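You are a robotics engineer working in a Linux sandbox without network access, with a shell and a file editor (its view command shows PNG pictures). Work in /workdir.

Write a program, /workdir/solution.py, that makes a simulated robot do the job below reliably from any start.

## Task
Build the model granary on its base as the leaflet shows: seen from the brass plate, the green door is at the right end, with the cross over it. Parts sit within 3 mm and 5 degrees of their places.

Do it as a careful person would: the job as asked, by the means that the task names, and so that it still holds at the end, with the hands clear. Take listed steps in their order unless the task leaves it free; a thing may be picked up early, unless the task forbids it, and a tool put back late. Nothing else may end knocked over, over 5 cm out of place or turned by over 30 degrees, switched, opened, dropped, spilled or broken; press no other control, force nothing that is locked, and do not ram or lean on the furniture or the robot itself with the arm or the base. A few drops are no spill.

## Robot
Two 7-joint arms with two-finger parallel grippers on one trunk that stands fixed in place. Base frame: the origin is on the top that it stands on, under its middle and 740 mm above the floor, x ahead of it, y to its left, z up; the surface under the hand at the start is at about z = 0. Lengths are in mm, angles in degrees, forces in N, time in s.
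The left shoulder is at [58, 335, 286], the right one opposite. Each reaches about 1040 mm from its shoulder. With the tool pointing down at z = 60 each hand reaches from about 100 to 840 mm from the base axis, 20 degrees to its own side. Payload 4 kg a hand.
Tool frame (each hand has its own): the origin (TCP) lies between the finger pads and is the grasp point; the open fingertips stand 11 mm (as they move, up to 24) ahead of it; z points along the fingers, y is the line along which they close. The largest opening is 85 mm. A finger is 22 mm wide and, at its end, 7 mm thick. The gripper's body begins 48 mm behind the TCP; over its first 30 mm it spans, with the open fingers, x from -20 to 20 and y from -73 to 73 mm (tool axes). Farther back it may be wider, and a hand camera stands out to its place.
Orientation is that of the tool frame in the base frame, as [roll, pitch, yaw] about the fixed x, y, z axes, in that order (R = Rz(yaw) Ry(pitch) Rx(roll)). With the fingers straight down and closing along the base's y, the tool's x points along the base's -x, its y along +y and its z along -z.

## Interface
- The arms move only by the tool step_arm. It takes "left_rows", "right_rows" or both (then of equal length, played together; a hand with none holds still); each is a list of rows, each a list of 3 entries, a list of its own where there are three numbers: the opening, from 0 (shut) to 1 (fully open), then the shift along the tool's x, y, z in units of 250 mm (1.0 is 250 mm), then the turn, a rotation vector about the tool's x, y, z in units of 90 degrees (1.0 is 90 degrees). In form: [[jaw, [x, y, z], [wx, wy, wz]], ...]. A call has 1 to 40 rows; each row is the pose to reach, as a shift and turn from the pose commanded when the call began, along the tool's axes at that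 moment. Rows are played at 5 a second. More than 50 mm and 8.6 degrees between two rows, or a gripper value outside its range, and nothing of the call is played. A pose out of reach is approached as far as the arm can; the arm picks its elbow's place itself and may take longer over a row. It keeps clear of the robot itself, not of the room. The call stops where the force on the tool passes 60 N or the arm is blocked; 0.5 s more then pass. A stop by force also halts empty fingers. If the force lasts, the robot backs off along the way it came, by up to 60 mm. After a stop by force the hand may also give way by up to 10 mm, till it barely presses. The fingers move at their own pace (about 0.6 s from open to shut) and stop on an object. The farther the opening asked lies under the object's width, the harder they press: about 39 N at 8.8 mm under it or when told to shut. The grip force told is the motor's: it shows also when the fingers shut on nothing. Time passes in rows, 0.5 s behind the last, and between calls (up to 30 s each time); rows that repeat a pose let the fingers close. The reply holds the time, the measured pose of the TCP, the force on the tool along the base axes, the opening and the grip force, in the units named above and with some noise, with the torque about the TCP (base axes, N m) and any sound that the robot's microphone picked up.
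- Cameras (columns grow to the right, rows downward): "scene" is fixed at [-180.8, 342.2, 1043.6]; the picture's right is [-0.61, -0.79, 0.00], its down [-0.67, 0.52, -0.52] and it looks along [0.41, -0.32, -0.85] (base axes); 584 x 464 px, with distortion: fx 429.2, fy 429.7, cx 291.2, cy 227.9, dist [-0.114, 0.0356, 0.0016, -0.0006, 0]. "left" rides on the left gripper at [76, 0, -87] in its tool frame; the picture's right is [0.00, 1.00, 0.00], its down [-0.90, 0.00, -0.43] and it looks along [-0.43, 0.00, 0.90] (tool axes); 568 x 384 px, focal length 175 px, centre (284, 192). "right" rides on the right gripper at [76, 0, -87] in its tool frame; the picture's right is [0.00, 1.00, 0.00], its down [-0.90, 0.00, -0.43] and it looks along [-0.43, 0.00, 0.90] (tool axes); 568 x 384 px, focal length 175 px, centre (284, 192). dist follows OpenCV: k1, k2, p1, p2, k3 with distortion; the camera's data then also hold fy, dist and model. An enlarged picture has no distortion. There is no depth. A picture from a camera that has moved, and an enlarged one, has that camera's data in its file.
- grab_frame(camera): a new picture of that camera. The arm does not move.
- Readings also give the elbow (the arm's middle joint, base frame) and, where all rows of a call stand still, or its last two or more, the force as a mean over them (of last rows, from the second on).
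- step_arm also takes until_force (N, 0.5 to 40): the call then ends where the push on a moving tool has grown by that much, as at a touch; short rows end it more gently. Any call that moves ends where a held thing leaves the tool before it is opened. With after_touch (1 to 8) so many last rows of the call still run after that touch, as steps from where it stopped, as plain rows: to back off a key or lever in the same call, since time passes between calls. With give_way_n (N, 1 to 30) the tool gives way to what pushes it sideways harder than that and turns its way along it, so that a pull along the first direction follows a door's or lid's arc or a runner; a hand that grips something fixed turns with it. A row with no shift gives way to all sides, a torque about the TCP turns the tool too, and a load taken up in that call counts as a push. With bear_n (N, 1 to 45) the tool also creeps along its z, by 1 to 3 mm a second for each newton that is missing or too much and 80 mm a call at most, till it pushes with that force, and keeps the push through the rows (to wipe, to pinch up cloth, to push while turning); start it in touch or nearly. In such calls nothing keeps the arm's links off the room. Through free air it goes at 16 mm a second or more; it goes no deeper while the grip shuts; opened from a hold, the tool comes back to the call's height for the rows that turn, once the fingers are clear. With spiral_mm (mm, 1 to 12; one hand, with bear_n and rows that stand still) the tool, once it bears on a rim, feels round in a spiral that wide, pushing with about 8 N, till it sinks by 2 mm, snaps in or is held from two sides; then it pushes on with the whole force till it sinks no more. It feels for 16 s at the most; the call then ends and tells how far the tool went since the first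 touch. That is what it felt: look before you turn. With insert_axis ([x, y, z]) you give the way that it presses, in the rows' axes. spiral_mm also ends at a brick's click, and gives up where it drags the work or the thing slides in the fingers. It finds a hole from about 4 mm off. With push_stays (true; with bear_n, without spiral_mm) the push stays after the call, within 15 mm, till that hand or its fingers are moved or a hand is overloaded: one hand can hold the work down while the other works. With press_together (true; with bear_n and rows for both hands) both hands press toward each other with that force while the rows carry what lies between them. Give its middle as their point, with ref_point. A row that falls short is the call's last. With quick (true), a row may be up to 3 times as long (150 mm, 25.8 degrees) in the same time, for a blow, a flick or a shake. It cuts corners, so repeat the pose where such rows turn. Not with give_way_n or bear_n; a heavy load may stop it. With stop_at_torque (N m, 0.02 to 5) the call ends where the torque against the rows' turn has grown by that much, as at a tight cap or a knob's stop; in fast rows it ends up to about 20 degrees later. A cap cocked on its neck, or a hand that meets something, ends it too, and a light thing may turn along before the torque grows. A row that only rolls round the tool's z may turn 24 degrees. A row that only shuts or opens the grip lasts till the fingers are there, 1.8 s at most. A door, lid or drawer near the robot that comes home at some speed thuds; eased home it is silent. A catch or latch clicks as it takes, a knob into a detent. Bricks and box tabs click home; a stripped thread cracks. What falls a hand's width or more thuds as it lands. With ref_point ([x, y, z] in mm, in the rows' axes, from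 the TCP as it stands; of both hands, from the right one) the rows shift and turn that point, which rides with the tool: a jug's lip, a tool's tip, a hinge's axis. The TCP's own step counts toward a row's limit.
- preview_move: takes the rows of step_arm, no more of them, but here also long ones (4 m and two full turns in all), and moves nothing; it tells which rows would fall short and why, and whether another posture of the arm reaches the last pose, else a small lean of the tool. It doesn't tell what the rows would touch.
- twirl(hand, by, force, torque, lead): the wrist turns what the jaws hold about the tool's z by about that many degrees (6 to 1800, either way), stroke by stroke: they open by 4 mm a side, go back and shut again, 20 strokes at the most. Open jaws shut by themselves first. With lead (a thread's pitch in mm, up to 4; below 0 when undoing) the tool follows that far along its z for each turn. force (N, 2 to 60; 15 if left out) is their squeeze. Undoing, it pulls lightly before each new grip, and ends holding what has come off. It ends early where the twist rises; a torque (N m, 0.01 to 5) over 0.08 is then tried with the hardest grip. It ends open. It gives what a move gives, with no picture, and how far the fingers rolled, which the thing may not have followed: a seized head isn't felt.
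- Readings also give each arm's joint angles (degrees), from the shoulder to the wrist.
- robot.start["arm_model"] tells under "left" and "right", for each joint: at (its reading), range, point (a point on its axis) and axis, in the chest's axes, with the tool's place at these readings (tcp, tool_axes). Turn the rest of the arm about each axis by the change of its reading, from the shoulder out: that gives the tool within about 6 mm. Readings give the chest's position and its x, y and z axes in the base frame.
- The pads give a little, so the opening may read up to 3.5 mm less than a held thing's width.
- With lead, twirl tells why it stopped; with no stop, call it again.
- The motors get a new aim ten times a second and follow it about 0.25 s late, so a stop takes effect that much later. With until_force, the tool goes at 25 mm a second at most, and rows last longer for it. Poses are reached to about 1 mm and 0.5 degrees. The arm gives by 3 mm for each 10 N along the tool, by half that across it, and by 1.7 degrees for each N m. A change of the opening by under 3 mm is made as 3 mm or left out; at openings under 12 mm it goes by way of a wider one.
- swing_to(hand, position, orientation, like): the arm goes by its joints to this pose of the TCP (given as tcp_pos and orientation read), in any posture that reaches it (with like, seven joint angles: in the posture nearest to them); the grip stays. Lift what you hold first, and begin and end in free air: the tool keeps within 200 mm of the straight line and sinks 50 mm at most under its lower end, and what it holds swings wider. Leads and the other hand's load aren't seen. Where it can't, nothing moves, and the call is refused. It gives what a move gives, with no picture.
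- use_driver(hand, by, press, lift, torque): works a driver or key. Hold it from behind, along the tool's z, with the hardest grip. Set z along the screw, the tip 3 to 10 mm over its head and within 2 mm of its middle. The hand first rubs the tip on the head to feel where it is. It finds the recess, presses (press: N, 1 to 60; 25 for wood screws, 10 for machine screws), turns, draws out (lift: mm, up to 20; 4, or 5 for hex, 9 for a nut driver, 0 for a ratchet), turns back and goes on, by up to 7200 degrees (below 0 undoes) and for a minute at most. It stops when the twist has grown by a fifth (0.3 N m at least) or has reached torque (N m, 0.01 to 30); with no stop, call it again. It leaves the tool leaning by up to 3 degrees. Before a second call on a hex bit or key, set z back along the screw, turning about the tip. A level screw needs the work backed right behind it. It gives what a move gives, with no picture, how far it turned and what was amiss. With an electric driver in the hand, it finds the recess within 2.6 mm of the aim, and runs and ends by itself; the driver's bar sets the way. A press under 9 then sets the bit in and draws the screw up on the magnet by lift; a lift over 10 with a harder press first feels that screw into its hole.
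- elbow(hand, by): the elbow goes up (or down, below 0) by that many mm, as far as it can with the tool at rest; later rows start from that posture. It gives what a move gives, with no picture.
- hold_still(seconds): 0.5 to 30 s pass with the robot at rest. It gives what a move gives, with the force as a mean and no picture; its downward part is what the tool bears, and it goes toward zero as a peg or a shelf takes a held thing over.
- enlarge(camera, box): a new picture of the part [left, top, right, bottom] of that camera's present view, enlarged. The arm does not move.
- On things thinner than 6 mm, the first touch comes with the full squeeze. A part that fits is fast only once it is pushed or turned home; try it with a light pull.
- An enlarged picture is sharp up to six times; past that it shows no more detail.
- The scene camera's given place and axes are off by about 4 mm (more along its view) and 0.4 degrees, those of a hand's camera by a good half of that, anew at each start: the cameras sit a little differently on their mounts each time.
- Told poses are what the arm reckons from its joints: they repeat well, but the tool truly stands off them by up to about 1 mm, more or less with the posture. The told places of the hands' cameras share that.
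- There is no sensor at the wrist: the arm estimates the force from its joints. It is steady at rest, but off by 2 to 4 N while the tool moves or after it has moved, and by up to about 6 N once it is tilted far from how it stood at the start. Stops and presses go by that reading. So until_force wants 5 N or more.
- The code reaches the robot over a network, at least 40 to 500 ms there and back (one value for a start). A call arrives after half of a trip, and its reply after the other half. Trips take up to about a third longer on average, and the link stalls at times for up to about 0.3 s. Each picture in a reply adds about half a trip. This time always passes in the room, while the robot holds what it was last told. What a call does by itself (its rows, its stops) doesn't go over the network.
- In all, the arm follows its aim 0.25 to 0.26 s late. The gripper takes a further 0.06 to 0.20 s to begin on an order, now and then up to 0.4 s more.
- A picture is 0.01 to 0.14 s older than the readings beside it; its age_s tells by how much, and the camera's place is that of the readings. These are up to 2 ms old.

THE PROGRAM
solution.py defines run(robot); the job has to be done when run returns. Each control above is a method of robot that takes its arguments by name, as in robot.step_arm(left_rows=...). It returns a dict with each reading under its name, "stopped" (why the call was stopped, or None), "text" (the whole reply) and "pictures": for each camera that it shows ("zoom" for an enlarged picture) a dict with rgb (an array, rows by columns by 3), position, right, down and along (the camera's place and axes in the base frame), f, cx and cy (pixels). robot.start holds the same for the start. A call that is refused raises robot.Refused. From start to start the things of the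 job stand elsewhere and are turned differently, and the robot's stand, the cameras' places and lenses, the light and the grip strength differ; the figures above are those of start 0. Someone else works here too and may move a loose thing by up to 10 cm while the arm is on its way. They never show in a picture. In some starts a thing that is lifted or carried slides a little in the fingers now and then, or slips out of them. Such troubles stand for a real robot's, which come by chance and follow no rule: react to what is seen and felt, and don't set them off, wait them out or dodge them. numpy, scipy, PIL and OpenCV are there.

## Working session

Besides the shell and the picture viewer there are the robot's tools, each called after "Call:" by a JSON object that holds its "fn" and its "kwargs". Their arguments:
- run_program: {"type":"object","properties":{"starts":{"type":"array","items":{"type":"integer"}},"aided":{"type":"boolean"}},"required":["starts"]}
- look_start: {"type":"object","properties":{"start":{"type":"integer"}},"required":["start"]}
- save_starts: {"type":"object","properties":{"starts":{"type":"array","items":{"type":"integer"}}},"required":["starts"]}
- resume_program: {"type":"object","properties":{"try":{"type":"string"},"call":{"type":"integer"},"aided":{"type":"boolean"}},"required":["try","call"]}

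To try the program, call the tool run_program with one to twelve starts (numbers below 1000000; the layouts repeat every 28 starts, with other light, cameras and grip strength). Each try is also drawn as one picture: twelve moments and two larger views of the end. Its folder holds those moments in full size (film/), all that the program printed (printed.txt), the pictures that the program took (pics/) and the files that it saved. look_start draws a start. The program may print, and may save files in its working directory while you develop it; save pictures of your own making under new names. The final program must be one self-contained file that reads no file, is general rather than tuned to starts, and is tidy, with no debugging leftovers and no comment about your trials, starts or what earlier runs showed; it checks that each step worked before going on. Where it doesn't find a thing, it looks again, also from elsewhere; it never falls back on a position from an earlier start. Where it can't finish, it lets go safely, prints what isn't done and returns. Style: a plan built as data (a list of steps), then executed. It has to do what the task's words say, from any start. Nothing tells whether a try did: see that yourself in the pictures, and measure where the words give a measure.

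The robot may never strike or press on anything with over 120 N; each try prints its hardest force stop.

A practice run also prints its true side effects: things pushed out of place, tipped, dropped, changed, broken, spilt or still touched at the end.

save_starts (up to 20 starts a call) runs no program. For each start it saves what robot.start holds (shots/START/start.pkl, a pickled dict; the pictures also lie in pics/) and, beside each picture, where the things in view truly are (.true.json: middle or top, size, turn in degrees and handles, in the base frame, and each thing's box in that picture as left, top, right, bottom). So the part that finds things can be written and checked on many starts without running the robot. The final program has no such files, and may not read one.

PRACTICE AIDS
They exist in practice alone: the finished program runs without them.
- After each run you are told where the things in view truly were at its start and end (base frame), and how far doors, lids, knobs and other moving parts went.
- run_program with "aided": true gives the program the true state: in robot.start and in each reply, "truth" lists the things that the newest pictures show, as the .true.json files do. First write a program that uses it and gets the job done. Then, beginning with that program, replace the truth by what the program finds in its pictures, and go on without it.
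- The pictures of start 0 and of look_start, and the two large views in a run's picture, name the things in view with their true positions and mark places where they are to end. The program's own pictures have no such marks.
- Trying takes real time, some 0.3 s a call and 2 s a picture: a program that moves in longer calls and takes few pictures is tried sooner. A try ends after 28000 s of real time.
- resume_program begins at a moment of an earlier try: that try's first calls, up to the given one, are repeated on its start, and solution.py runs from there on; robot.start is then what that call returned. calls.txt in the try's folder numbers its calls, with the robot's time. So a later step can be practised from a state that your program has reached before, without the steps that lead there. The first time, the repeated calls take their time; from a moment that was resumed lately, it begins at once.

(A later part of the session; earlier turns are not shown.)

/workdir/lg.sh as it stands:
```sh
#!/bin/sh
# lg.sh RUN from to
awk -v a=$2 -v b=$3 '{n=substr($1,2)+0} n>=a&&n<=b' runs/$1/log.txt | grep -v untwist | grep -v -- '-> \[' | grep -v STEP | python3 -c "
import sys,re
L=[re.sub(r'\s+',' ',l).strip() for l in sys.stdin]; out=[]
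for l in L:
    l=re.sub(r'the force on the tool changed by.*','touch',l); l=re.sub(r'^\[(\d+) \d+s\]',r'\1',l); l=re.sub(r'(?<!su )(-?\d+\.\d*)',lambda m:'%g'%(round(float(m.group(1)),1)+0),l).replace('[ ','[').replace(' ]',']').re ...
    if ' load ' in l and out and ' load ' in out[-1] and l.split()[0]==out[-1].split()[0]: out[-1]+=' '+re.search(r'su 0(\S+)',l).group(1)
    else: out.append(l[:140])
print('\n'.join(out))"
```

```bash
cd /workdir; cat src/i_plan.py; cat rs.py
```

```text
# ---------------------------------------------------------------- choosing arm and grasp

# A pose for a thing, and how far it must rise to be free there.
Site = namedtuple("Site", "pose rise")

# One arm's grasp of a thing at a site: the tool's pose, and the direction in which the hand comes and goes.
Hold = namedtuple("Hold", "cost arm grasp site tool exit", defaults=[None] * 3)

# A carry in one grasp.  It ends at a site, or in the air with the other hand's hold.
Leg = namedtuple("Leg", "cost pick put taker", defaults=[None])

IN_HAND = None
HOVER, BERTH = 22.0, 36.0
HARDEST = 60.0
SLIDE_SHIFT, SLIDE_TURN = 38.0, 24.0


def engagement(body, tool, width, exit_):
    """How far the fingers must go in a direction to be clear of a body."""
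    return (carry(body.pose, body.shape.corners) @ exit_).max() - (carry(tool, gripper(width)[0].corners) @ exit_).min()


def closing_hand(tool, width):
    """The room that a hand takes up while it closes on something."""
    return [Body(shape, tool) for shape in (*gripper(width + GAP), gripper(width)[0])]


def hands_clear(tools, widths):
    """Whether two hands keep clear of each other."""
    hands = [closing_hand(tool, width) + [Body(CAMERA_CASE, tool)] for tool, width in zip(tools, widths)]
    return all(clearance(carry(pose, shape.skin(12.0 if shape.radius > 100 else 4.0)), other, 9.0) >= 9.0
               for one, other in (hands, hands[::-1]) for shape, pose in one)


@functools.cache
def air_poses():
    """Poses of all sorts in the room between the arms."""
    dice = np.random.default_rng(0)
    poses = np.tile(np.eye(4), (1500, 1, 1))
    poses[:, :3, :3] = Rotation.from_quat(dice.normal(size=(1500, 4))).as_matrix()
    poses[:, :3, 3] = dice.uniform((280, -130, 150), (620, 130, 340), (1500, 3))
    return poses


class Planner:
    """Finds the easiest way to bring one thing to a site, among the other things but those gone and with some bodies added."""

    def __init__(self, cell, thing, gone=(), added=()):
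        self.cell, self.thing, self.kind = cell, thing, thing.kind
        self.obstacles = {arm: cell.obstacles(arm, thing, *cell.riders(thing), *gone, added=added) for arm in cell.arms}
        self.bodies = cell.bodies(thing, *cell.riders(thing), *gone) + list(added)
        self.known = {}

    def start(self):
        """The site where the thing is now."""
        if any(arm.load is self.thing for arm in self.cell.arms):
            return IN_HAND
        skin = carry(self.thing.pose, self.kind.shape.skin(3.0))
        sideways = 5.0 * turn(z=bearing(self.thing.pose[:, 0]))[:3, :2].T

        def free(rise):
            return all(any(clearance(skin + rise * UP + sign * way, self.bodies, 0.0) > -1.5 for sign in (1, -1)) for way in (0.0, *sideways))

        rise = next(filter(free, range(0, 80, 2)), 80)
        return Site(self.thing.pose, rise + 2.0 * (rise > 0))

    def footprints(self):
        cloud = np.vstack([obstacles.cloud for obstacles in self.obstacles.values()])
        return cKDTree(cloud[cloud[:, 2] < 130.0, :2])

    def elbow_room(self, points):
        """How far the points are, seen from above, from anything that stands on the table."""
        return self.footprints.query(points[:, :2])[0]

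    def strains(self, arm, grasps, site, lowest_tip=0.9):
        """Tool poses for each grasp and each alike turn of the thing at a site, and how awkward they are."""
        tools = site.pose @ self.kind.symmetries @ np.array([grasp.tool for grasp in grasps])[:, None]
        tips = np.array([(own[:, 2, :3] @ gripper(grasp.width)[0].corners.T).min(1) for own, grasp in zip(tools, grasps)])
        clear = (tips + tools[..., 2, 3] > lowest_tip) & (tools[..., 2, 2] < 0.3)
        flat = tools[clear]
        strains = np.full(clear.shape, np.inf)
        strains[clear] = arm.strain(flat, shift(z=site.rise + HOVER) @ flat) + (np.arccos(np.clip(-flat[:, 2, 2], -1, 1)) / 0.74) ** 2
        return tools, strains

    def tightness(self, arm, tool, width, way):
        """How closely the hand passes other things along a way to a pose: 0 is clear, infinite is blocked."""
        key = (arm, tool.round(2).tobytes(), width, way.round(1).tobytes())
            least = 7.0
            for share in (0.0, 0.2, 0.6, 1.0):
                pose = shift(*share * way) @ tool
                if least >= 1.5:
                    least = self.cell.room(arm, pose, closing_hand(pose, width), self.obstacles[arm], least)
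            self.known[key] = ((7.0 - least) / 2.5) ** 2 if least >= 1.5 else np.inf

    def hold(self, arm, grasp, site, tools, strains, limit=HARDEST):
        """The best hold that one grasp leaves at a site; the hand comes from above, or else along its fingers."""
        best = None
        for k in np.argsort(strains):
            exits = [(UP, 0.0), (-tools[k, :3, 2], 3.0)] if site.rise == 0.0 and -0.98 < tools[k, 2, 2] < -0.3 else [(UP, 0.0)]
            for exit_, extra in exits:
                if strains[k] + extra < limit:
                    length = max(site.rise, engagement(Body(self.kind.shape, site.pose), tools[k], grasp.width, exit_)) + HOVER
                    cost = strains[k] + extra + self.tightness(arm, tools[k], grasp.width, length * exit_)
                    if cost < limit:
                        best, limit = Hold(cost, arm, grasp, site, tools[k], exit_), cost
        return best

    def holds(self, site):
        """Holds of the thing at a site, or in free air if that has no pose: the easiest first, and no two much alike."""
        if site is IN_HAND:
            return [Hold(0.0, arm, arm.grasp._replace(tool=inverse(arm.held))) for arm in self.cell.arms if arm.load]
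        grasps, found = self.kind.grasps, []
        costs = np.array([grasp.cost for grasp in grasps])
        traits = np.array([grasp.tool[:3] * [2.0, 0.0, 2.0, 0.07] for grasp in grasps])
        for arm in self.cell.arms:
            tools, strains = (None, np.zeros((len(grasps), 1))) if site.pose is None else self.strains(arm, grasps, site)
            bounds = costs + strains.min(1)
            while bounds.min() < HARDEST:
                k = bounds.argmin()
                hold = Hold(0.0, arm, grasps[k]) if tools is None else self.hold(arm, grasps[k], site, tools[k], strains[k])
                bounds[k] = np.inf
                if hold:
                    found.append(hold._replace(cost=hold.cost + costs[k]))
                    bounds[np.linalg.norm(traits - traits[k], axis=(1, 2)) < 0.9] = np.inf
        return sorted(found, key=lambda hold: hold.cost)

    def leg(self, start, end, limit=HARDEST):
        """The easiest carry from one site to another in a single grasp, if there is one under the limit."""
        if start is IN_HAND:
            pick, = self.holds(IN_HAND)
            (tools,), (strains,) = self.strains(pick.arm, [pick.grasp], end, lowest_tip=-3.0)
            put = self.hold(pick.arm, pick.grasp, end, tools, strains, limit)
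            return put and Leg(put.cost, pick, put)
        grasps, options, best = self.kind.grasps, [], None
        for arm in self.cell.arms:
            (picks, pick_strains), (puts, put_strains) = (self.strains(arm, grasps, site) for site in (start, end))
            for k, grasp in enumerate(grasps):
                bound = grasp.cost + pick_strains[k].min() + put_strains[k].min()
                options.append((bound, arm, grasp, (picks[k], pick_strains[k]), (puts[k], put_strains[k])))
        for bound, arm, grasp, picking, putting in sorted(options, key=lambda option: option[0]):
            if bound >= limit:
                break
            pick = self.hold(arm, grasp, start, *picking, limit - grasp.cost - putting[1].min())
            put = pick and self.hold(arm, grasp, end, *putting, limit - grasp.cost - pick.cost)
            if put:
                limit = grasp.cost + pick.cost + put.cost
                best = Leg(limit, pick, put)
        return best

    def effort(self, site):
        """How hard it is to take hold of the thing at a site."""
        leg = self.leg(site, site)
        return leg.cost / 2 if leg else np.inf

    def free_sites(self, near, rest):
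        """Places on open table where the thing can rest in a given way, the nearest to a point first."""
        outline = carry(rest, self.kind.shape.skin(12.0))
        middle = (outline.min(0) + outline.max(0)) / 2 * [1, 1, 0]
        points = self.cell.spots(25.0)
        points = points[self.elbow_room(points) > np.ptp(outline[:, :2], axis=0).min() / 2 + BERTH]
        points = points[np.argsort(np.linalg.norm(points - near, axis=1))]
        yaws = np.arange(0.0, 360.0 / self.kind.turns, 30.0) if abs(rest[2, 2]) > 0.99 else np.arange(0.0, 360.0, 45.0)
        taken = {yaw: [] for yaw in yaws}
        for point, yaw in itertools.product(points, yaws):
            if all(np.linalg.norm(point - other) > 70.0 for other in taken[yaw]):
                move = shift(*point) @ turn(z=yaw) @ shift(*-middle)
                if self.cell.on_table(carry(move, outline), BERTH).all() and self.elbow_room(carry(move, outline)).min() > BERTH:
                    taken[yaw].append(point)
                    yield Site(move @ rest, 0.0)

    def aside(self):
        """An easy carry to the open table, where the thing stands upright if it can."""
        if not self.holds(self.start):
            return None
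        for limit, rest in itertools.product((2.5, 10.0, HARDEST), self.kind.rests):
            for site in itertools.islice(self.free_sites(self.thing.pose[:3, 3], rest), 80):
                leg = self.leg(self.start, site, limit)
                if leg:
                    return leg
        return None

    def by_table(self, end, limit):
        """The first leg of the easiest way under the limit that sets the thing down and goes on in a new grasp."""
        near, best = (self.thing.pose[:3, 3] + end.pose[:3, 3]) / 2, None
        for rest in self.kind.rests[:1] if self.thing.pose[2, 2] > 0.9 else self.kind.rests[::-1]:
            limit -= self.kind.regrasp if best and rest[2, 2] > 0.9 else 0.0
            for site in itertools.islice(self.free_sites(near, rest), 60):
                onward = limit > 0.0 and self.leg(end, site, limit)
                first = onward and self.leg(self.start, site, limit - onward.cost)
                if first:
                    best, limit = first, first.cost + onward.cost - 0.5
        return best

    def meeting(self, giver, taker):
        """The leg that brings the thing in one hold to where the other hand can take it in another, if there is one."""
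        holds, poses = (giver, taker), air_poses() @ shift(*-self.kind.shape.centre)
        for symmetry in self.kind.symmetries if giver.arm is not taker.arm else ():
            tools = giver.grasp.tool, symmetry @ taker.grasp.tool
            if not hands_clear(tools, [hold.grasp.width for hold in holds]):
                continue
            costs = np.maximum(90.0 - self.elbow_room(air_poses()[:, :3, 3]), 0.0) / 40.0 + air_poses()[:, 2, 3] / 200.0
            for hold, tool in zip(holds, tools):
                inward = -hold.arm.side * (poses @ tool @ shift(z=-WRIST))[:, 1, 3]
                costs += hold.arm.strain(poses @ tool, poses @ tool @ shift(z=-80.0)) + (np.maximum(inward + 120.0, 0.0) / 70.0) ** 2
            for k in np.argsort(costs)[:min(30, (costs < 15.0).sum())]:
                put, take = (hold._replace(site=Site(poses[k], 0.0), tool=poses[k] @ tool, exit=-(poses[k] @ tool)[:3, 2])
                             for hold, tool in zip(holds, tools))
                if all(self.in_the_open(hold, Body(self.kind.shape, poses[k])) for hold in (put, take)):
                    return Leg(costs[k], giver, put, take)
        return None

    def in_the_open(self, hold, body):
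        return all(self.cell.room(hold.arm, pose, closing_hand(pose, hold.grasp.width) + [body], self.obstacles[hold.arm], 35.0) >= 35.0
                   for pose in (hold.tool, shift(*80.0 * hold.exit - 30.0 * UP) @ hold.tool))

    def by_hand(self, end):
        """The first leg of a way on which the thing passes from hand to hand, once or else twice."""
        firsts, lasts = self.holds(self.start)[:16], self.holds(end)[:24]
        for first, last in sorted(itertools.product(firsts, lasts), key=lambda pair: pair[0].cost + pair[1].cost):
            leg = self.meeting(first, last)
            if leg:
                return leg
        for middle in self.holds(Site(None, 0.0)) if lasts else ():
            leg = next(filter(None, (self.meeting(first, middle) for first in firsts)), None)
            if leg and any(self.meeting(middle, last) for last in lasts):
                return leg
        return None

    def way(self, end):
        """The first leg of the easiest way to a site: straight there, or by a change of grasp."""
        straight = self.leg(self.start, end)
        if not (straight or self.holds(self.start)):
            return None
        limit = straight.cost - self.kind.regrasp if straight else HARDEST
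        return self.by_table(end, limit) or straight or self.by_hand(end)

    def open_ways(self):
        """Shifts by which nothing keeps the thing from going toward open table: the best of each heading, the most useful first."""
        skin, ways = carry(self.thing.pose, self.kind.shape.skin(5.0)) + 2.0 * UP, []
        gap, room = clearance(skin, self.bodies, 0.0), self.elbow_room(skin).clip(0, 50).mean()

        def free(way):
            return clearance(skin + way, self.bodies, 0.0) > gap - 1.5 and self.cell.on_table(skin + way).all()

        def gain(way):
            return self.elbow_room(skin + way).clip(0, 50).mean() - room - 0.08 * np.linalg.norm(way)

        for heading in bearing(self.thing.pose[:, 0]) + np.arange(0, 360, 15):
            reached = itertools.takewhile(free, (carry(turn(z=heading), [far, 0.0, 0.0]) for far in range(10, 220, 10)))
            ways.append(max(reached, key=gain, default=np.zeros(3)))
        return sorted((way for way in ways if gain(way) > 3.0), key=gain, reverse=True)

    def push(self):
        """A way to set the shut fingers behind a lying thing, as low as they go, and push it toward open table."""
        skin, middle = (carry(self.thing.pose, points) for points in (self.kind.shape.skin(3.0), self.kind.shape.centre))
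        shade, fingers = np.vstack([skin - drop * UP for drop in (0.0, 10.0, 20.0)]), gripper(0.0)[0]
        ways = self.open_ways() if np.ptp(skin[:, 2]) < 45.0 else ()
        for way, height, tilt in itertools.product(ways, max(skin[:, 2].min(), 0.0) + np.array([2.0, 5.0, 9.0, 14.0]), (0, 15, 30)):
            legs = []
            for yaw, side, aside in itertools.product(range(0, 360, 90), {tilt, -tilt}, (0.0, 5.0, -5.0)):
                tool = shift(*middle[:2]) @ turn(z=bearing(way)) @ shift(y=aside) @ turn(z=yaw) @ DOWN @ turn(y=side) @ shift(z=-fingertip(0.0))
                tool = shift(z=height - lowest(Body(fingers, tool))) @ tool
                line = [shift(*-back * unit(way)) @ tool for back in np.arange(0.0, self.kind.shape.radius + 50.0, 3.0)]
                line = list(itertools.takewhile(lambda pose: clearance(shade, [Body(fingers, pose)], 7.0) < 7.0, line))
                for arm in self.cell.arms if line and clearance(skin, [Body(fingers, pose) for pose in line], 0.0) < -2.5 else ():
                    cost = abs(aside) / 5.0 + arm.strain(line[-1][None], line[:1])[0]
                    if cost < 12.0:
                        cost += sum(self.tightness(arm, line[-1], 0.0, one) for one in (2 * HOVER * UP, way))
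                        legs.append(Leg(cost, *(Hold(cost, arm, None, None, pose) for pose in (line[-1], shift(*way) @ line[-1]))))
            if any(leg.cost < 12.0 for leg in legs):
                return min(legs, key=lambda leg: leg.cost)
        return None

    def slide(self, pose):
        """The easiest way to slide the thing over the table to a pose, if nothing is in its way."""
        start, end, skin, best = Site(self.thing.pose, 0.0), Site(pose, 0.0), self.kind.loaded_skin(5.0), None
        gaps = [clearance(carry(one, skin), self.bodies, 8.0) for one in [start.pose] + between(start.pose, pose, 10.0)]
        if min(gaps) < gaps[0] - 1.0 or not self.cell.on_table(carry(pose, skin)).all():
            return None
        for arm in self.cell.arms:
            (picks, pick_strains), (puts, put_strains) = (self.strains(arm, self.kind.grasps, site) for site in (start, end))
            for k, side in np.argwhere(np.isfinite(pick_strains + put_strains)):
                grasp = self.kind.grasps[k]
                limit = (best.cost if best else HARDEST) - grasp.cost
                pick = self.hold(arm, grasp, start, picks[k, [side]], pick_strains[k, [side]], limit)
                put = pick and self.hold(arm, grasp, end, puts[k, [side]], put_strains[k, [side]], limit - pick.cost)
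                if put:
                    best = Leg(grasp.cost + pick.cost + put.cost, pick, put)
        return best

    def shunt(self, ahead):
        """A short slide of a rack, well within what leaves it in its place, that makes its parts easiest to take with some bodies added."""
        rack, riders = self.thing, self.cell.riders(self.thing)
        planner = Planner(self.cell, riders[0], [rack, *riders], ahead)
        costs = np.array([grasp.cost for grasp in planner.kind.grasps])

        def sites(pose):
            return [Site(pose @ inverse(rack.pose) @ rider.pose, 12.0) for rider in riders]

        def promise(pose):
            return sum(min((costs + planner.strains(arm, planner.kind.grasps, site)[1].min(1)).min() for arm in self.cell.arms) for site in sites(pose))

        moves = itertools.product((0.5, 1.0), range(0, 360, 30), (-1.0, -0.5, 0.0, 0.5, 1.0))
        poses = [nudge(rack.pose, np.array([*carry(turn(z=heading), [far * SLIDE_SHIFT, 0, 0]), 0, 0, spin * SLIDE_TURN])) for far, heading, spin in moves]
        best, least = None, sum(map(planner.effort, sites(rack.pose))) - 8.0
        for hope, pose in sorted(((promise(pose), pose) for pose in poses if least > 0.0), key=lambda pair: pair[0]):
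            leg = hope < least and self.slide(pose)
            effort = sum(map(planner.effort, sites(pose))) + leg.cost / 10 if leg else np.inf
            if effort < least:
                best, least = leg, effort - 0.3
        return best


"offline: restore a saved state with the fake robot"
import sys,glob,pickle
src=open('/workdir/core.py').read()+open('/workdir/devlog.py').read()
exec(compile(src,'core+devlog','exec'))
log=lambda *a: None
import fake
SAVE[0]=False
def state(run,which=-1):
    run=sorted(glob.glob('/workdir/runs/'+run))[-1]
    f=sorted(glob.glob(run+'/states/*.pkl'))[which] if isinstance(which,int) else sorted(glob.glob(run+'/states/*%s*.pkl'%which))[0]
    r=fake.Fake(0); st=pickle.load(open(run+'/start.pkl','rb')); r.state=dict(st)
    b=restore(r,st,pickle.load(open(f,'rb'))); r.cell=b.cell
    for a in b.cell.arms:
        r.state[a.name+'_tcp_pos']=a.pose[:3,3]; r.state[a.name+'_orientation']=Rotation.from_matrix(a.pose[:3,:3]).as_euler('xyz',degrees=True)
    return b
def views_of(run,b,lo,hi):
    run=sorted(glob.glob('/workdir/runs/'+run))[-1]; c=b.cell; W={a:[] for a in c.arms}
    old=[(a.pose,a.elbow,a.width) for a in c.arms]
    for f in sorted(glob.glob(run+'/views/*.pkl')):
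        if lo<=int(f[-8:-4])<=hi:
            d=pickle.load(open(f,'rb')); P=d['pose']; arm=[a for a in c.arms if a.name==d['hand']][0]
            v=View(dict(rgb=cv2.imdecode(d['jpg'],-1),right=P[:3,0],down=P[:3,1],along=P[:3,2],position=P[:3,3],f=d['focus'],cx=d['centre'][0]+.5,cy=d['centre'][1]+.5),arm.mount,[Body(s,d['tool']) for s in gripper(d['width'])])
            v.tint=arm.tint; v.extra=d; v.name='%d %s'%(d['n'],d['hand'])
            for a,(p,e,w) in zip(c.arms,d['arms']): a.pose,a.elbow,a.width=p,e,w
            W[arm].append(c.screened(arm,v))
    for a,(p,e,w) in zip(c.arms,old): a.pose,a.elbow,a.width=p,e,w
    return W
def crops(V,p,bodies,half=45,sc=3,n=4,images=None):
    import dev; ims=[]
    for k,v in enumerate(V):
        u=v.project(np.array(p,float))
        if v.shows(u,5):
            if images is not None: keep=v.rgb; v.rgb=(np.clip(images[k]@np.array([[0,1,0],[1,0,0],[1,1,0],[1,1,1.]]),0,1)*255).astype(np.uint8)
            im=cv2.copyMakeBorder(dev.draw(v,bodies,sc=sc),half*sc,half*sc,half*sc,half*sc,cv2.BORDER_CONSTANT); x,y=(u*sc).astype(int)
            if images is not None: v.rgb=keep
            im=im[y:y+2*half*sc,x:x+2*half*sc].copy(); cv2.putText(im,v.name,(3,14),0,.5,(255,0,255),1); ims.append(im)
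    return ims
print=__import__('builtins').print
```

```bash
cd /workdir; cat src/l_run.py src/c_parts.py src/b_grip.py
```

```text
# ---------------------------------------------------------------- carrying out the plan

MOVES, TROUBLES = 60, 14


class Builder:
    """Does the steps move by move, and tries again where one fails."""

    def __init__(self, robot):
        self.cell = Cell(robot)
        self.hands = Hands(self.cell)
        self.done, self.built = 0, {}

    def work(self):
        actions = {Survey: self.survey, MakeRoom: self.make_room, Put: self.put, Centre: self.centre}
        moves, troubles, lost = Counter(), Counter(), None
        while self.done < len(PLAN):
            step = PLAN[self.done]
            moves[step.name] += 1
            if moves[step.name] > MOVES or troubles[step.name] >= TROUBLES:
                raise Trouble(f"no way is left for {step.name}")
            try:
                if lost:
                    thing, lost = lost, None
                    self.recover(thing)
                if actions[type(step)](step):
                    self.done += 1
                    for arm in self.cell.arms:
                        arm.shunned.clear()
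            except Trouble as trouble:
                print(f"{step.name}: {trouble}")
                troubles[step.name] += trouble.weight
                lost = getattr(trouble, "thing", None)

    def recover(self, thing):
        """Find a thing again after it slipped or was moved, and go back to any step that has come undone."""
        for arm in self.cell.arms:
            if not (arm.load or self.cell.at_rest(arm)):
                arm.set_jaw(arm.width + GAP)
                arm.move(shift(z=40.0) @ arm.aim, 12.0)
        if thing not in self.held():
            self.cell.search(thing)
        for name, part in list(self.built.items()):
            true = self.built["base"].pose @ part.place
            if np.greater(apart(nearest_alike(part.kind, part.pose, true), true), (6.0, 10.0)).any():
                self.undo(name)

    def undo(self, name):
        part = self.built.pop(name)
        part.place = part.carrier = None
        self.done = min(self.done, [step.name for step in PLAN].index(name))

    def held(self):
        return [arm.load for arm in self.cell.arms if arm.load]

    def loose(self):
        """The parts that are neither built in nor lost."""
        return [part for kind in dict.fromkeys(step.kind for step in PUTS) for part in self.cell.of_kind(kind) if part.place is None]

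    def frame(self, things):
        """The base's pose as some built things tell it."""
        planned, seen = (np.vstack([carry(getattr(thing, key), thing.shape.corners) for thing in things]) for key in ("place", "pose"))
        spreads = [(points - points.mean(0)) @ [1, 1j, 0] for points in (planned, seen)]
        return shift(*seen.mean(0)) @ turn(z=np.angle(np.vdot(*spreads), deg=True)) @ shift(*-planned.mean(0))

    def site(self, step):
        """Where a step's part belongs, going by the parts that guide it."""
        return Site(self.frame([self.built[name] for name in step.on]) @ step.place, step.rise)

    def survey(self, _):
        by_arm = self.cell.first_survey()
        self.cell.take_stock(by_arm)
        self.cell.orient(sum(by_arm.values(), []))
        self.built["base"], = self.cell.of_kind(BASE)
        for thing in [thing for thing in self.cell.things if thing.lost][:1]:
            with contextlib.suppress(Trouble):
                self.cell.search(thing)
        self.cell.tried.clear()
        return True

    def make_room(self, _):
        """Shift one thing that the parts built ahead of it would put out of easy reach; tells whether none is left."""
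        for kind, count in {step.kind: k for k, step in enumerate(PUTS)}.items():
            ahead = [Body(step.kind.shape, self.built["base"].pose @ step.place) for step in PUTS[:count]]
            gone = [part for part in self.loose() if part.kind in [step.kind for step in PUTS[:count + 1]]]
            for part in self.cell.of_kind(kind):
                now, later = Planner(self.cell, part.carrier or part), Planner(self.cell, part, gone, ahead)
                if part in self.held():
                    part.shifted = True
                    return self.hands.put_aside(part, ahead)
                if self.held() or now.thing.shifted:
                    continue
                if part.carrier:
                    leg = now.shunt(ahead)
                    if leg:
                        return self.hands.slide(part.carrier, leg)
                elif later.effort(now.start) > now.effort(now.start) + 2.5 and (leg := now.aside()):
                    return self.hands.pick(part, leg.pick)
        return True

    def put(self, step):
        """Make one move toward a step, first clearing away what lies on the base; tells whether its part is in."""
        base = self.built["base"]
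        if base.lost:
            raise Lost(base)
        if step.name in self.built:
            return True
        site = self.site(step)
        loose = sorted(self.loose(), key=lambda part: apart(part.pose, site.pose)[0])
        strays = [part for part in loose if clearance(carry(part.pose, part.shape.corners) * [1, 1, 0] + 10 * UP, [base.body], 0.0) < -4.0]
        urgent = self.held() or [part for part in loose if part.unwanted] or strays
        parts = urgent or [part for part in loose if part.kind is step.kind]
        if not parts:
            raise Lost(next(thing for thing in self.cell.things if thing.kind is step.kind and thing.lost), "has not been found")
        for onward, part in itertools.product((False, True) if parts[0].unwanted else (True, False), parts):
            planner = Planner(self.cell, part)
            leg = part.kind is step.kind and planner.way(site) if onward else planner.aside()
            if not leg:
                continue
            if part not in self.held():
                return self.hands.pick(part, leg.pick)
            if leg.taker:
                return self.hands.hand_over(part, leg.put, leg.taker)
            return self.seat(part, leg.put, step) if leg.put.site is site else self.hands.set_down(part, leg.put)
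        return self.clear_way(max(parts, key=lambda part: carry(part.pose, part.shape.centre)[2] // 4.0))

    def clear_way(self, part):
        """Let the fingers get at a part: have a loose neighbour set aside, or push the part away, or else take off what was built last."""
        def free_without(gone):
            planner = Planner(self.cell, part, gone)
            return planner.holds(planner.start)

        skin, hemmed_in = carry(part.pose, part.shape.skin(5.0)), not free_without([])
        others = [other for other in self.loose() if other is not part and not other.unwanted]
        neighbours, built = sorted(others, key=lambda other: clearance(skin, [other.body], 200.0))[:3], list(self.built.values())[1:]
        for count, neighbour in enumerate(neighbours, 1):
            if hemmed_in and free_without(neighbours[:count]):
                neighbour.unwanted = True
                return
        if part not in self.held() and (leg := Planner(self.cell, part).push()):
            self.hands.push(part, leg)
        elif hemmed_in and free_without(neighbours + built):
            built[-1].unwanted = True
            self.undo(list(self.built)[-1])
        else:
            raise Trouble(f"the {part.kind.name} cannot be moved")

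    def seat(self, part, hold, step):
        """Measure a step's guides, put its part in, and see that it sits in its place."""
        arm, guides = hold.arm, [self.built[name] for name in step.on]
        region = surroundings(Body(part.shape, hold.site.pose), 28.0)
        if not part.kind.small:
            region = np.vstack([region] + [surroundings(guide.body, 5.0) for guide in guides])
        views = self.hands.approach(arm, hold.tool, (step.rise + HOVER) * UP, guides, region)
        for guide in guides:
            self.hands.measure(guide, views, (5, 5, 3, 0, 0, 2), (3, 3, 2, 0, 0, 1))
        site = self.site(step)
        self.hands.insert(arm, site, step.vias)
        if not any(self.hands.sits_true(arm, part, site.pose) for _ in range(2)):
            raise Trouble(f"the {part.kind.name} sits askew")
        part.pose, part.place, part.carrier = slid(step.place, part.pose), step.place, self.built["base"]
        self.built[step.name] = part
        return True

    def centre(self, step):
        """Take up the play of a built part: shift it, with what stands on it, until it is true over the base."""
        base, group = self.built["base"], [self.built[name] for name in step.group]
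        part = group[0]
        region = np.vstack([surroundings(thing.body, 5.0) for thing in (base, *group)])
        for _ in range(3):
            leg = Planner(self.cell, part).leg(Site(part.pose, 0.0), Site(part.pose, 0.0))
            if leg is None:
                print(f"{step.name}: not done, as the fingers cannot get at it")
                break
            arm = leg.pick.arm
            arm.set_jaw(leg.pick.grasp.width + GAP)
            views = self.hands.approach(arm, leg.pick.tool, 90.0 * leg.pick.exit, [part, base], region)
            for thing in (base, part):
                self.hands.measure(thing, views, (4, 4, 2, 0, 0, 1), (2, 2, 1, 0, 0, 0.7))
            true = base.pose @ part.place
            if np.linalg.norm(carry(part.pose - true, part.shape.corners)[:, :2], axis=1).max() < step.within:
                break
            self.hands.shut_on(part, leg.pick)
            move = slid(part.pose, true) @ inverse(part.pose)
            arm.load = None
            arm.move(move @ arm.aim, 0.8, until_force=10.0)
            for thing in group:
                thing.pose = move @ thing.pose
            self.hands.release(arm, part, leg.pick.exit)
        return True


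def run(robot):
    builder = Builder(robot)
    try:
        builder.work()
    except (Trouble, robot.Refused) as trouble:
        print(f"Stopped: {trouble}.  Not done: {', '.join(step.name for step in PLAN[builder.done:])}.")
    else:
        print("The granary is built.")
    builder.hands.withdraw()
# ---------------------------------------------------------------- the kit

# Fingers that close along one of a thing's axes, their tips so deep past a point of it and so far to the side.
Grip = namedtuple("Grip", "point axis width depths cost asides", defaults=[0.0, (0, -4, 4, -7.5, 7.5)])
Grasp = namedtuple("Grasp", "tool width cost")
CLOSING = {"x": turn(z=-90) @ DOWN, "y": DOWN, "z": turn(x=90) @ DOWN, "x+y": turn(z=-45) @ DOWN, "x-y": turn(z=45) @ DOWN}
GAP = 13.0


class Kind:
    """A sort of thing: its shape and paint, how many turns about z look alike, where fingers can take it,
    how else it may rest, at what angles it may lean, what it carries at the start, and any flips that leave it as it was."""

    def __init__(self, name, shape, paint, turns, grips=(), rests=(), leans=(), cargo=(), flips=()):
        self.name, self.shape, self.paint, self.turns, self.grips, self.cargo = name, shape, paint, turns, grips, cargo
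        self.small = shape.radius < 50.0
        self.regrasp = 8.0 if turns > 2 else 20.0 if self.small else 1000.0
        self.symmetries = np.array([turn(z=360.0 * k / turns) @ flip for flip in (np.eye(4), *flips) for k in range(turns)])
        attitudes = (np.eye(4), *rests, *(turn(y=angle) for angle in leans))
        self.attitudes = [shift(z=-carry(attitude, shape.corners)[:, 2].min()) @ attitude for attitude in attitudes]
        self.rests = self.attitudes[:1 + len(rests)]

    def settled(self, pose):
        """The pose at rest on the table, or else on some level top, if a pose is very nearly that."""
        middle = carry(pose, self.shape.centre)
        for rest, symmetry in itertools.product(self.rests, self.symmetries):
            up = pose[:3, :3] @ (rest @ symmetry)[2, :3]
            level = shift(*middle) @ turn(*np.degrees(np.cross(up, UP))) @ shift(*-middle) @ pose
            for choice, slack in ((shift(z=-lowest(Body(self.shape, level))) @ level, 4.0), (level, 1.5)):
                if up[2] > 0.98 and np.abs(carry(choice - pose, self.shape.corners)).max() < slack:
                    return choice
        return pose

    def loaded_skin(self, spacing):
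        return np.vstack([self.shape.skin(spacing)] + [carry(place, part.shape.skin(spacing)) for part, place in self.cargo])

    def grasps(self):
        """Tool poses in the thing's frame: each grip, from either side, tilted about the line of closing."""
        skin, found = self.loaded_skin(1.5 if self.small else 3.0), []
        for grip in self.grips:
            sides = (0, 180) if self.turns == 1 or grip.axis == "z" else (0,)
            for side, tilt, depth, aside in itertools.product(sides, range(-170, 181, 10), grip.depths, grip.asides):
                tips = shift(*grip.point) @ CLOSING[grip.axis] @ turn(z=side) @ turn(y=tilt) @ shift(aside, 0.0, depth)
                x, y, z = carry(inverse(tips), skin).T
                width = 2 * np.abs(y[(np.abs(x) < 12.5) & (z < 1.5) & (z > -39.0) & (np.abs(y) < grip.width / 2 + GAP)]).max()
                if width < grip.width + 2.0:
                    tool = tips @ shift(z=-fingertip(width))
                    hand = [Body(gripper(width)[1], tool)] + [Body(shape, tool) for shape in (*gripper(width + GAP), CAMERA_CASE)]
                    if clearance(skin, hand, 1.5) >= 1.5:
                        found.append(Grasp(tool, width, grip.cost + (aside / 6) ** 2 + 0.7 * grip.depths.index(depth)))
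        return found


def gable_shape(panels):
    slope = 28.0 / 47.0
    inner = [(-34.5, 0), (34.5, 0), (34.5, 94 - 34.5 * slope), (0, 94), (-34.5, 94 - 34.5 * slope)]
    rib = box((-8, -2.7), (41.75, 47), (0, 66.5))
    pieces = [slab((-2.7, 8), [(-47, 0), (47, 0), (47, 66), (0, 94), (-47, 66)]), slab((-8, -2.7), inner),
              rib, mirrored(rib, 1), box(9.4, 40, (-10, 0))]
    marks = [(np.array([[8.3, y, z] for y, z in ((left, low), (right, low), (right, high), (left, high))]), np.eye(3)[0])
             for left, right, low, high in panels]
    return Shape(pieces, marks)


def finial_shape(*top):
    return Shape([loft(oblong(5, 9, 0), box(8, 12, (1.5, 10.1))), box(16.1, 16.1, (10.1, 18.2)), *top])


SOCKETS = [(x, y) for x in (-78.0, 0.0, 78.0) for y in (-29.1, 29.1)]
ENDS = (103.8, -103.8)
RIM = 7.55
ROOF_SLOPE = slab((-121.4, 121.4), [(0, 40.25), (60.2, 4.65), (58.1, 0), (0, 34.6)])
BALL = loft(*(circle(8.2 * np.cos(a), 50.2 + 4.1 * np.sin(a), sides=12) for a in np.radians(range(-75, 76, 30))))

BASE = Kind("base", Shape([box(270, 140, (0, 22)), box(70, (-70.5, -70), (4, 19))],
                          [(oblong(15, 15, 22, x, y), UP) for x, y in SOCKETS]), "grey", 1)
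PILLAR = Kind("pillar", Shape([box(13.5, 13.5, (0, 10.6)), loft(oblong(23.1, 23.1, 10.6), oblong(17.3, 17.3, 56)),
                               loft(circle(5.9, 56, sides=12), circle(5.9, 74, sides=12), circle(2.9, 77, sides=12))]),
              "grey", 4, [Grip((0, 0, 44), "x", 20.0, (14, 7)), Grip((0, 0, 24), "x", 22.0, (7,), 4.0, (0,))],
              [turn(y=93.65)], (72, 50, 115))
CAPSTONE = Kind("capstone", Shape([loft(circle(41.5, 0), circle(41.9, RIM), circle(7.3, 10.5))],
                                  [(circle(7.3, 10.55, sides=12), UP), (circle(7.3, -0.05, sides=12), -UP)]),
                "grey", 24, [Grip((0, 0, 4.4), "x", 41.5, (3.2, 2.2, 1.2), 0.0, (0, -4, 4, -7, 7, -9, 9))], [turn(y=180)])
FLOOR = Kind("floor", Shape([box(232, 100, (0, 12)), box(47, 25, (12, 36.5))],
                            [(circle(8.2, 12, x, y, 12), UP) for x, y in SOCKETS] + [(oblong(10.4, 41, 12, x), UP) for x in ENDS]),
             "grey", 2, [Grip((0, 0, 24), "y", 25.0, (9, 5)), Grip((0, 0, 24), "x", 47.0, (9, 5), 0.4), Grip((0, 40, 6), "z", 12.0, (8,), 9.0, (0,))])
GABLE_GRIPS = [Grip((0, 0, 72), "x", 16.0, (14,)), Grip((0, 0, -6), "y", 40.0, (4, 2), 2.0, (0, -4, 4, -7, 7, -9, 9)),
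               *(Grip((0, y, z), "x", 16.0, (12,), cost, (0,)) for y in (-22, 22) for z, cost in ((62, 0.6), (30, 2.0)))]
DOOR_GABLE = Kind("door gable", gable_shape([(-18, 18, 3.5, 59)]), "grey", 1, GABLE_GRIPS, [turn(y=90), turn(y=-90)])
PLAIN_GABLE = Kind("plain gable", gable_shape([]), "grey", 1, GABLE_GRIPS, [turn(y=90), turn(y=-90)])
# The short edges at a wall's ends, repeated to count as much as the long ones.
WALL_ENDS = [(np.array([[x, -2.5, z], [x, 2.5, z]]), UP if z else -UP) for x in (-99.8, 99.8) for z in (0, 66)] * 7
WALL = Kind("wall", Shape([box(199.6, 5.92, (0, 66))], WALL_ENDS), "red", 2,
            [*(Grip((x, 0, 55.5), "y", 6.1, (14, 6), abs(x) / 7, (0,)) for x in (0, 15, -15, 35, -35, 70, -70, 88, -88)),
             *(Grip((x, 0, 33), "z", 66.0, (2, 1), 1.0, (0, -4, 4)) for x in (0, 45, 85))], [turn(x=90)], flips=[shift(z=66) @ turn(x=180)])
ROOF = Kind("roof", Shape([ROOF_SLOPE, mirrored(ROOF_SLOPE, 1), box(186.5, 13.8, (35, 51.2))]
                          + [box((x - 10.4, x + 10.4), 20.85, (35, 57.25)) for x in ENDS],
                          [(oblong(8.95, 12.9, 57.25, x), UP) for x in ENDS]), "red", 2, [Grip((0, 0, 45), "y", 13.8, (5, 3))])
CROSS = Kind("cross", finial_shape(box(7.9, 7.9, (18.2, 60)), box(7.9, 34, (40.1, 47))), "grey", 2,
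             [Grip((0, 0, 44), "x", 7.9, (14, 4)), Grip((0, 0, 43.5), "y", 34.0, (9, 3), 0.4), Grip((0, 0, 14), "y", 16.1, (5, 2), 2.0)],
             [turn(y=95)], (72, 50))
PINNACLE = Kind("pinnacle", finial_shape(loft(box(14.1, 14.1, (18.2, 27.2)), oblong(4.8, 4.8, 47)), BALL), "grey", 2,
                [*(Grip((0, 0, 18), axis, 16.1, (5, 2)) for axis in "xy"), *(Grip((0, 0, 15), axis, 22.8, (5,), 4.0, (0, -4, 4)) for axis in ("x+y", "x-y"))],
                [turn(y=97), turn(y=97) @ turn(z=90)], (72, 50))
GABLE_RACK = Kind("gable rack", Shape([box(210, 70, (0, 16.6))], [(oblong(9, 13, 16.6, x), UP) for x in (-82, 82)]), "wood", 2,
                  [Grip((x, 0, 10), "y", 70.0, (6, 2)) for x in (92, 75)], cargo=[(PLAIN_GABLE, turn(z=yaw) @ shift(28, 0, 16.6)) for yaw in (0, 180)])
WALL_RACK = Kind("wall rack", Shape([box(221.3, 70.6, (0, 16.4))]), "wood", 2,
                 [Grip((x, 20, 60.7), "y", 6.1, (14, 6), (x / 30) ** 2, (0,)) for x in (-70, -35, 0, 35, 70)], cargo=[(WALL, shift(0, y, 5.1)) for y in (-20, 20)])
TRAY = Kind("tray", Shape([box(149.5, 93, (0, 16.4))]), "wood", 2)
LEAFLET = Kind("leaflet", Shape([slab((-211, 211), [(-96, 0), (95, 0), (95, 4), (60, 262), (55, 264.5), (-96, 3)])]), "grey", 2, rests=[turn(z=180)])
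MAST = Shape([loft(circle(96, 0, sides=12), circle(96, 100, sides=12)), box((-110, 84), 70, (98, 125)),
              loft(circle(46, 125, sides=8), circle(46, 700, -60, sides=8))])


Panel = namedtuple("Panel", "name inner outer normal area hue")


def lattice(xs, ys, zs):
    return np.array(list(itertools.product(xs, ys, zs)), float)


BRASS_PLATE = Panel("brass plate", lattice(range(-28, 29, 8), [-70.6], (9, 11.5, 14)), lattice((-70, -60, -50, 50, 60, 70), [-70.6], (9, 11.5, 14)),
                    np.array([0.0, -1.0, 0.0]), 1050.0, np.array([1.0, 0.0, -1.0]))
GREEN_DOOR = Panel("green door", lattice([8.4], (-10, -4, 4, 10), range(12, 53, 8)), lattice([8.4], (-38, -30, 30, 38), range(12, 53, 8)),
                   np.array([1.0, 0.0, 0.0]), 2000.0, np.array([-1.0, 1.0, 0.0]))


class Thing:
    """One thing, where it was last seen.  A built part has a place on the base; an unwanted one is to be set aside."""

    def __init__(self, kind, pose):
        self.kind, self.shape, self.pose = kind, kind.shape, pose
        self.place = self.carrier = None
        self.lost = self.unwanted = self.shifted = False
        self.refusals = self.doubts = 0

    @property
    def body(self):
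        return Body(self.shape, self.pose)


# ---------------------------------------------------------------- the gripper

OPENING = 85.0
WRIST = 309.5
PADS = shift(z=14.0)
_grippers = {}


def fingertip(width):
    """How far the fingertips stand ahead of the TCP at an opening."""
    return 24.2 - 57.15 + np.sqrt(57.15 ** 2 - (width / 2 - 5.3) ** 2)


def gripper(width):
    """The hand's shape at an opening, as (fingers, everything behind them)."""
    width = round(2 * width) / 2
    if width not in _grippers:
        y, z = width / 2, fingertip(width)
        finger = [box(22, (y, y + 7.5), (z - 37.5, z)), box(16, (y + 7.5, y + 14.5), (z - 40, z - 7))]
        linkage = slab((-19.5, 19.5), [(y + 1, z - 39), (y + 17, z - 38), (y + 34, z - 47), (73, -70), (70, -96), (8, -80)])
        hand = [linkage, mirrored(linkage, 1), box(40, 84, (-95, -47)),
                loft(circle(80, -85, sides=10), circle(80, -230, sides=10)),
                loft(circle(80, -230, sides=10), circle(110, -300, sides=10), circle(100, -360, sides=10)),
                box((-57, -30), 34, (-123, -81)), box((35, 80), 96, (-176, -135))]
        _grippers[width] = Shape(finger + [mirrored(piece, 1) for piece in finger]), Shape(hand)
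    return _grippers[width]


CAMERA_CASE = Shape([box((38, 98), 28, (-125, -80))])
```

```bash
cd /workdir; ./lg.sh 041_start68 790 900 | tail -40; ls runs/041_start68/states | tail -5;  ./lg.sh 041_start72 780 900 | tail -40; ls runs/041_start72/states | tail -5; ls runs/041_start72 runs/041_start72/film
```

```text
792 fit#440 measure pinnacle [1.3 0.1 0.2 0 0 -21.9] su 0.59 n 250
794 home_in err [-0.1 -0.5 0.9 -0.3 -0.2 0.2]
795 descend short 0 err [0.2 -0.3 -0.1 -0.3 -0.1 0.2] F [-1.2 -0.5 0.9]
796 jaw 6.1 -> 14 22N F [-0.2 1.6 1.7]
799 fit#441 load pinnacle [-0.1 0.2 -1.5 0 0 0] su 0.48 n 128 .57 .19 .51 .51 .34 .31 .25 .18
802 step_arm STOP stopped in row 6 (left hand): the held thing left the tool; the commanded pose is now the measured one []
802 SLIP pinnacle at [419.4 198 242.3] width 6
802 PRINT pinnacle: the pinnacle slipped out of the fingers
804 search pinnacle [419.4 198 242.3]
824 found pinnacle [409.8 188.2 10.3] up [0 1 -0.1] lost []
825 jaw 0 -> 0 25N F [0.6 1.8 0.4]
832 descend short 0 err [0.1 0.3 0 0 0.2 0.1] F [-2 -0.4 -0.5]
833 step_arm STOP stopped in row 26 (left hand): touch
833 descend short 47.5 err [0.3 47.4 1.3 -0.1 0.2 0] F [-1 0.4 -0.7]
834 search pinnacle [410.6 65.7 10.3]
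855 found pinnacle [409.7 100.4 10.3] up [-0.3 0.9 -0.1] lost []
855 clear_way pinnacle []
856 jaw 0 -> 0 25N F [-0.2 0.1 -0.8]
862 descend short 0 err [0.4 0.8 0.1 -0.2 -0.1 -0.1] F [-1.9 -0.6 -0.9]
864 descend short 0 err [-0.1 -0.1 -0.1 -0.2 -0.1 -0.1] F [-2.5 -1.2 -1]
865 search pinnacle [445.3 307.2 10.3]
880 found pinnacle [404.9 202.4 10.3] up [-0.1 1 -0.1] lost []
880 clear_way pinnacle []
880 PRINT pinnacle: the pinnacle cannot be
880 PRINT pinnacle: the pinnacle cannot be
880 PRINT pinnacle: the pinnacle cannot be
880 PRINT pinnacle: the pinnacle cannot be
880 PRINT pinnacle: the pinnacle cannot be
880 PRINT pinnacle: the pinnacle cannot be
880 PRINT pinnacle: the pinnacle cannot be
880 PRINT pinnacle: the pinnacle cannot be
880 PRINT pinnacle: the pinnacle cannot be
880 PRINT pinnacle: the pinnacle cannot be
880 PRINT pinnacle: the pinnacle cannot be
880 PRINT pinnacle: the pinnacle cannot be
880 PRINT pinnacle: the pinnacle cannot be
880 PRINT Stopped: no way is left for pinnacle. Not done: pinnacle, centring the roof.
0802_recover.pkl
0824_pinnacle.pkl
0855_pinnacle.pkl
0880_pinnacle.pkl
0883_end.pkl
783 fit#401 measure roof [1 0.3 1.5 0 0 0] su 0.79 n 405
783 fit#402 measure roof [1.3 -2.1 1.7 0 0 0] su 0.55 n 437
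783 fit#403 measure roof [0.2 6.2 1.4 0 0 0] su 0.79 n 405
783 fit#404 measure roof [1.7 -5.6 1.5 0 0 0] su 0.79 n 405
783 fit#405 measure roof [1.7 -5.3 1.6 0 0 0] su 0.68 n 385
784 home_in err [-0.5 -0.1 -0.4 -0.1 0.1 0]
785 descend short 0 err [0 -0.5 0.3 -0.1 0.1 0.1] F [-0.6 -0.1 1.7]
786 jaw 3.8 -> 14 36N F [0.4 1.5 1.4]
789 fit#406 load roof [-0.2 0.5 0.2 0 -0.1 -0.1] su 0.78 n 196 .52 .39 .79
794 step_arm STOP stopped in row 2 (right hand): the held thing left the tool; the commanded pose is now the measured one []
794 SLIP roof at [253.1 -133 223.5] width 3.2
794 PRINT roof: the roof slipped out of the fingers
796 search roof [253.1 -133 223.5]
820 found roof [39.3 -174.2 49.1] up [0.5 0.5 -0.7] lost []
820 PRINT roof: the roof cannot be
820 PRINT roof: the roof cannot be
820 PRINT roof: the roof cannot be
820 PRINT roof: the roof cannot be
820 PRINT roof: the roof cannot be
820 PRINT roof: the roof cannot be
820 PRINT roof: the roof cannot be
820 PRINT roof: the roof cannot be
820 PRINT roof: the roof cannot be
820 PRINT roof: the roof cannot be
820 PRINT roof: the roof cannot be
820 PRINT roof: the roof cannot be
820 PRINT roof: the roof cannot be
820 PRINT Stopped: no way is left for roof. Not done: roof, cross, pinnacle, centring the roof.
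0775_roof.pkl
0789_roof.pkl
0794_recover.pkl
0820_roof.pkl
0823_end.pkl
runs/041_start72:
calls.txt
film
film.png
fits.pkl
log.txt
pics
printed.txt
replies.txt
solution.py
start.pkl
states
truth.pkl
views

runs/041_start72/film:
00_0s.png
01_36s.png
02_61s.png
03_127s.png
04_176s.png
05_243s.png
06_303s.png
07_416s.png
08_570s.png
09_740s.png
10_822s.png
11_950s.png
```

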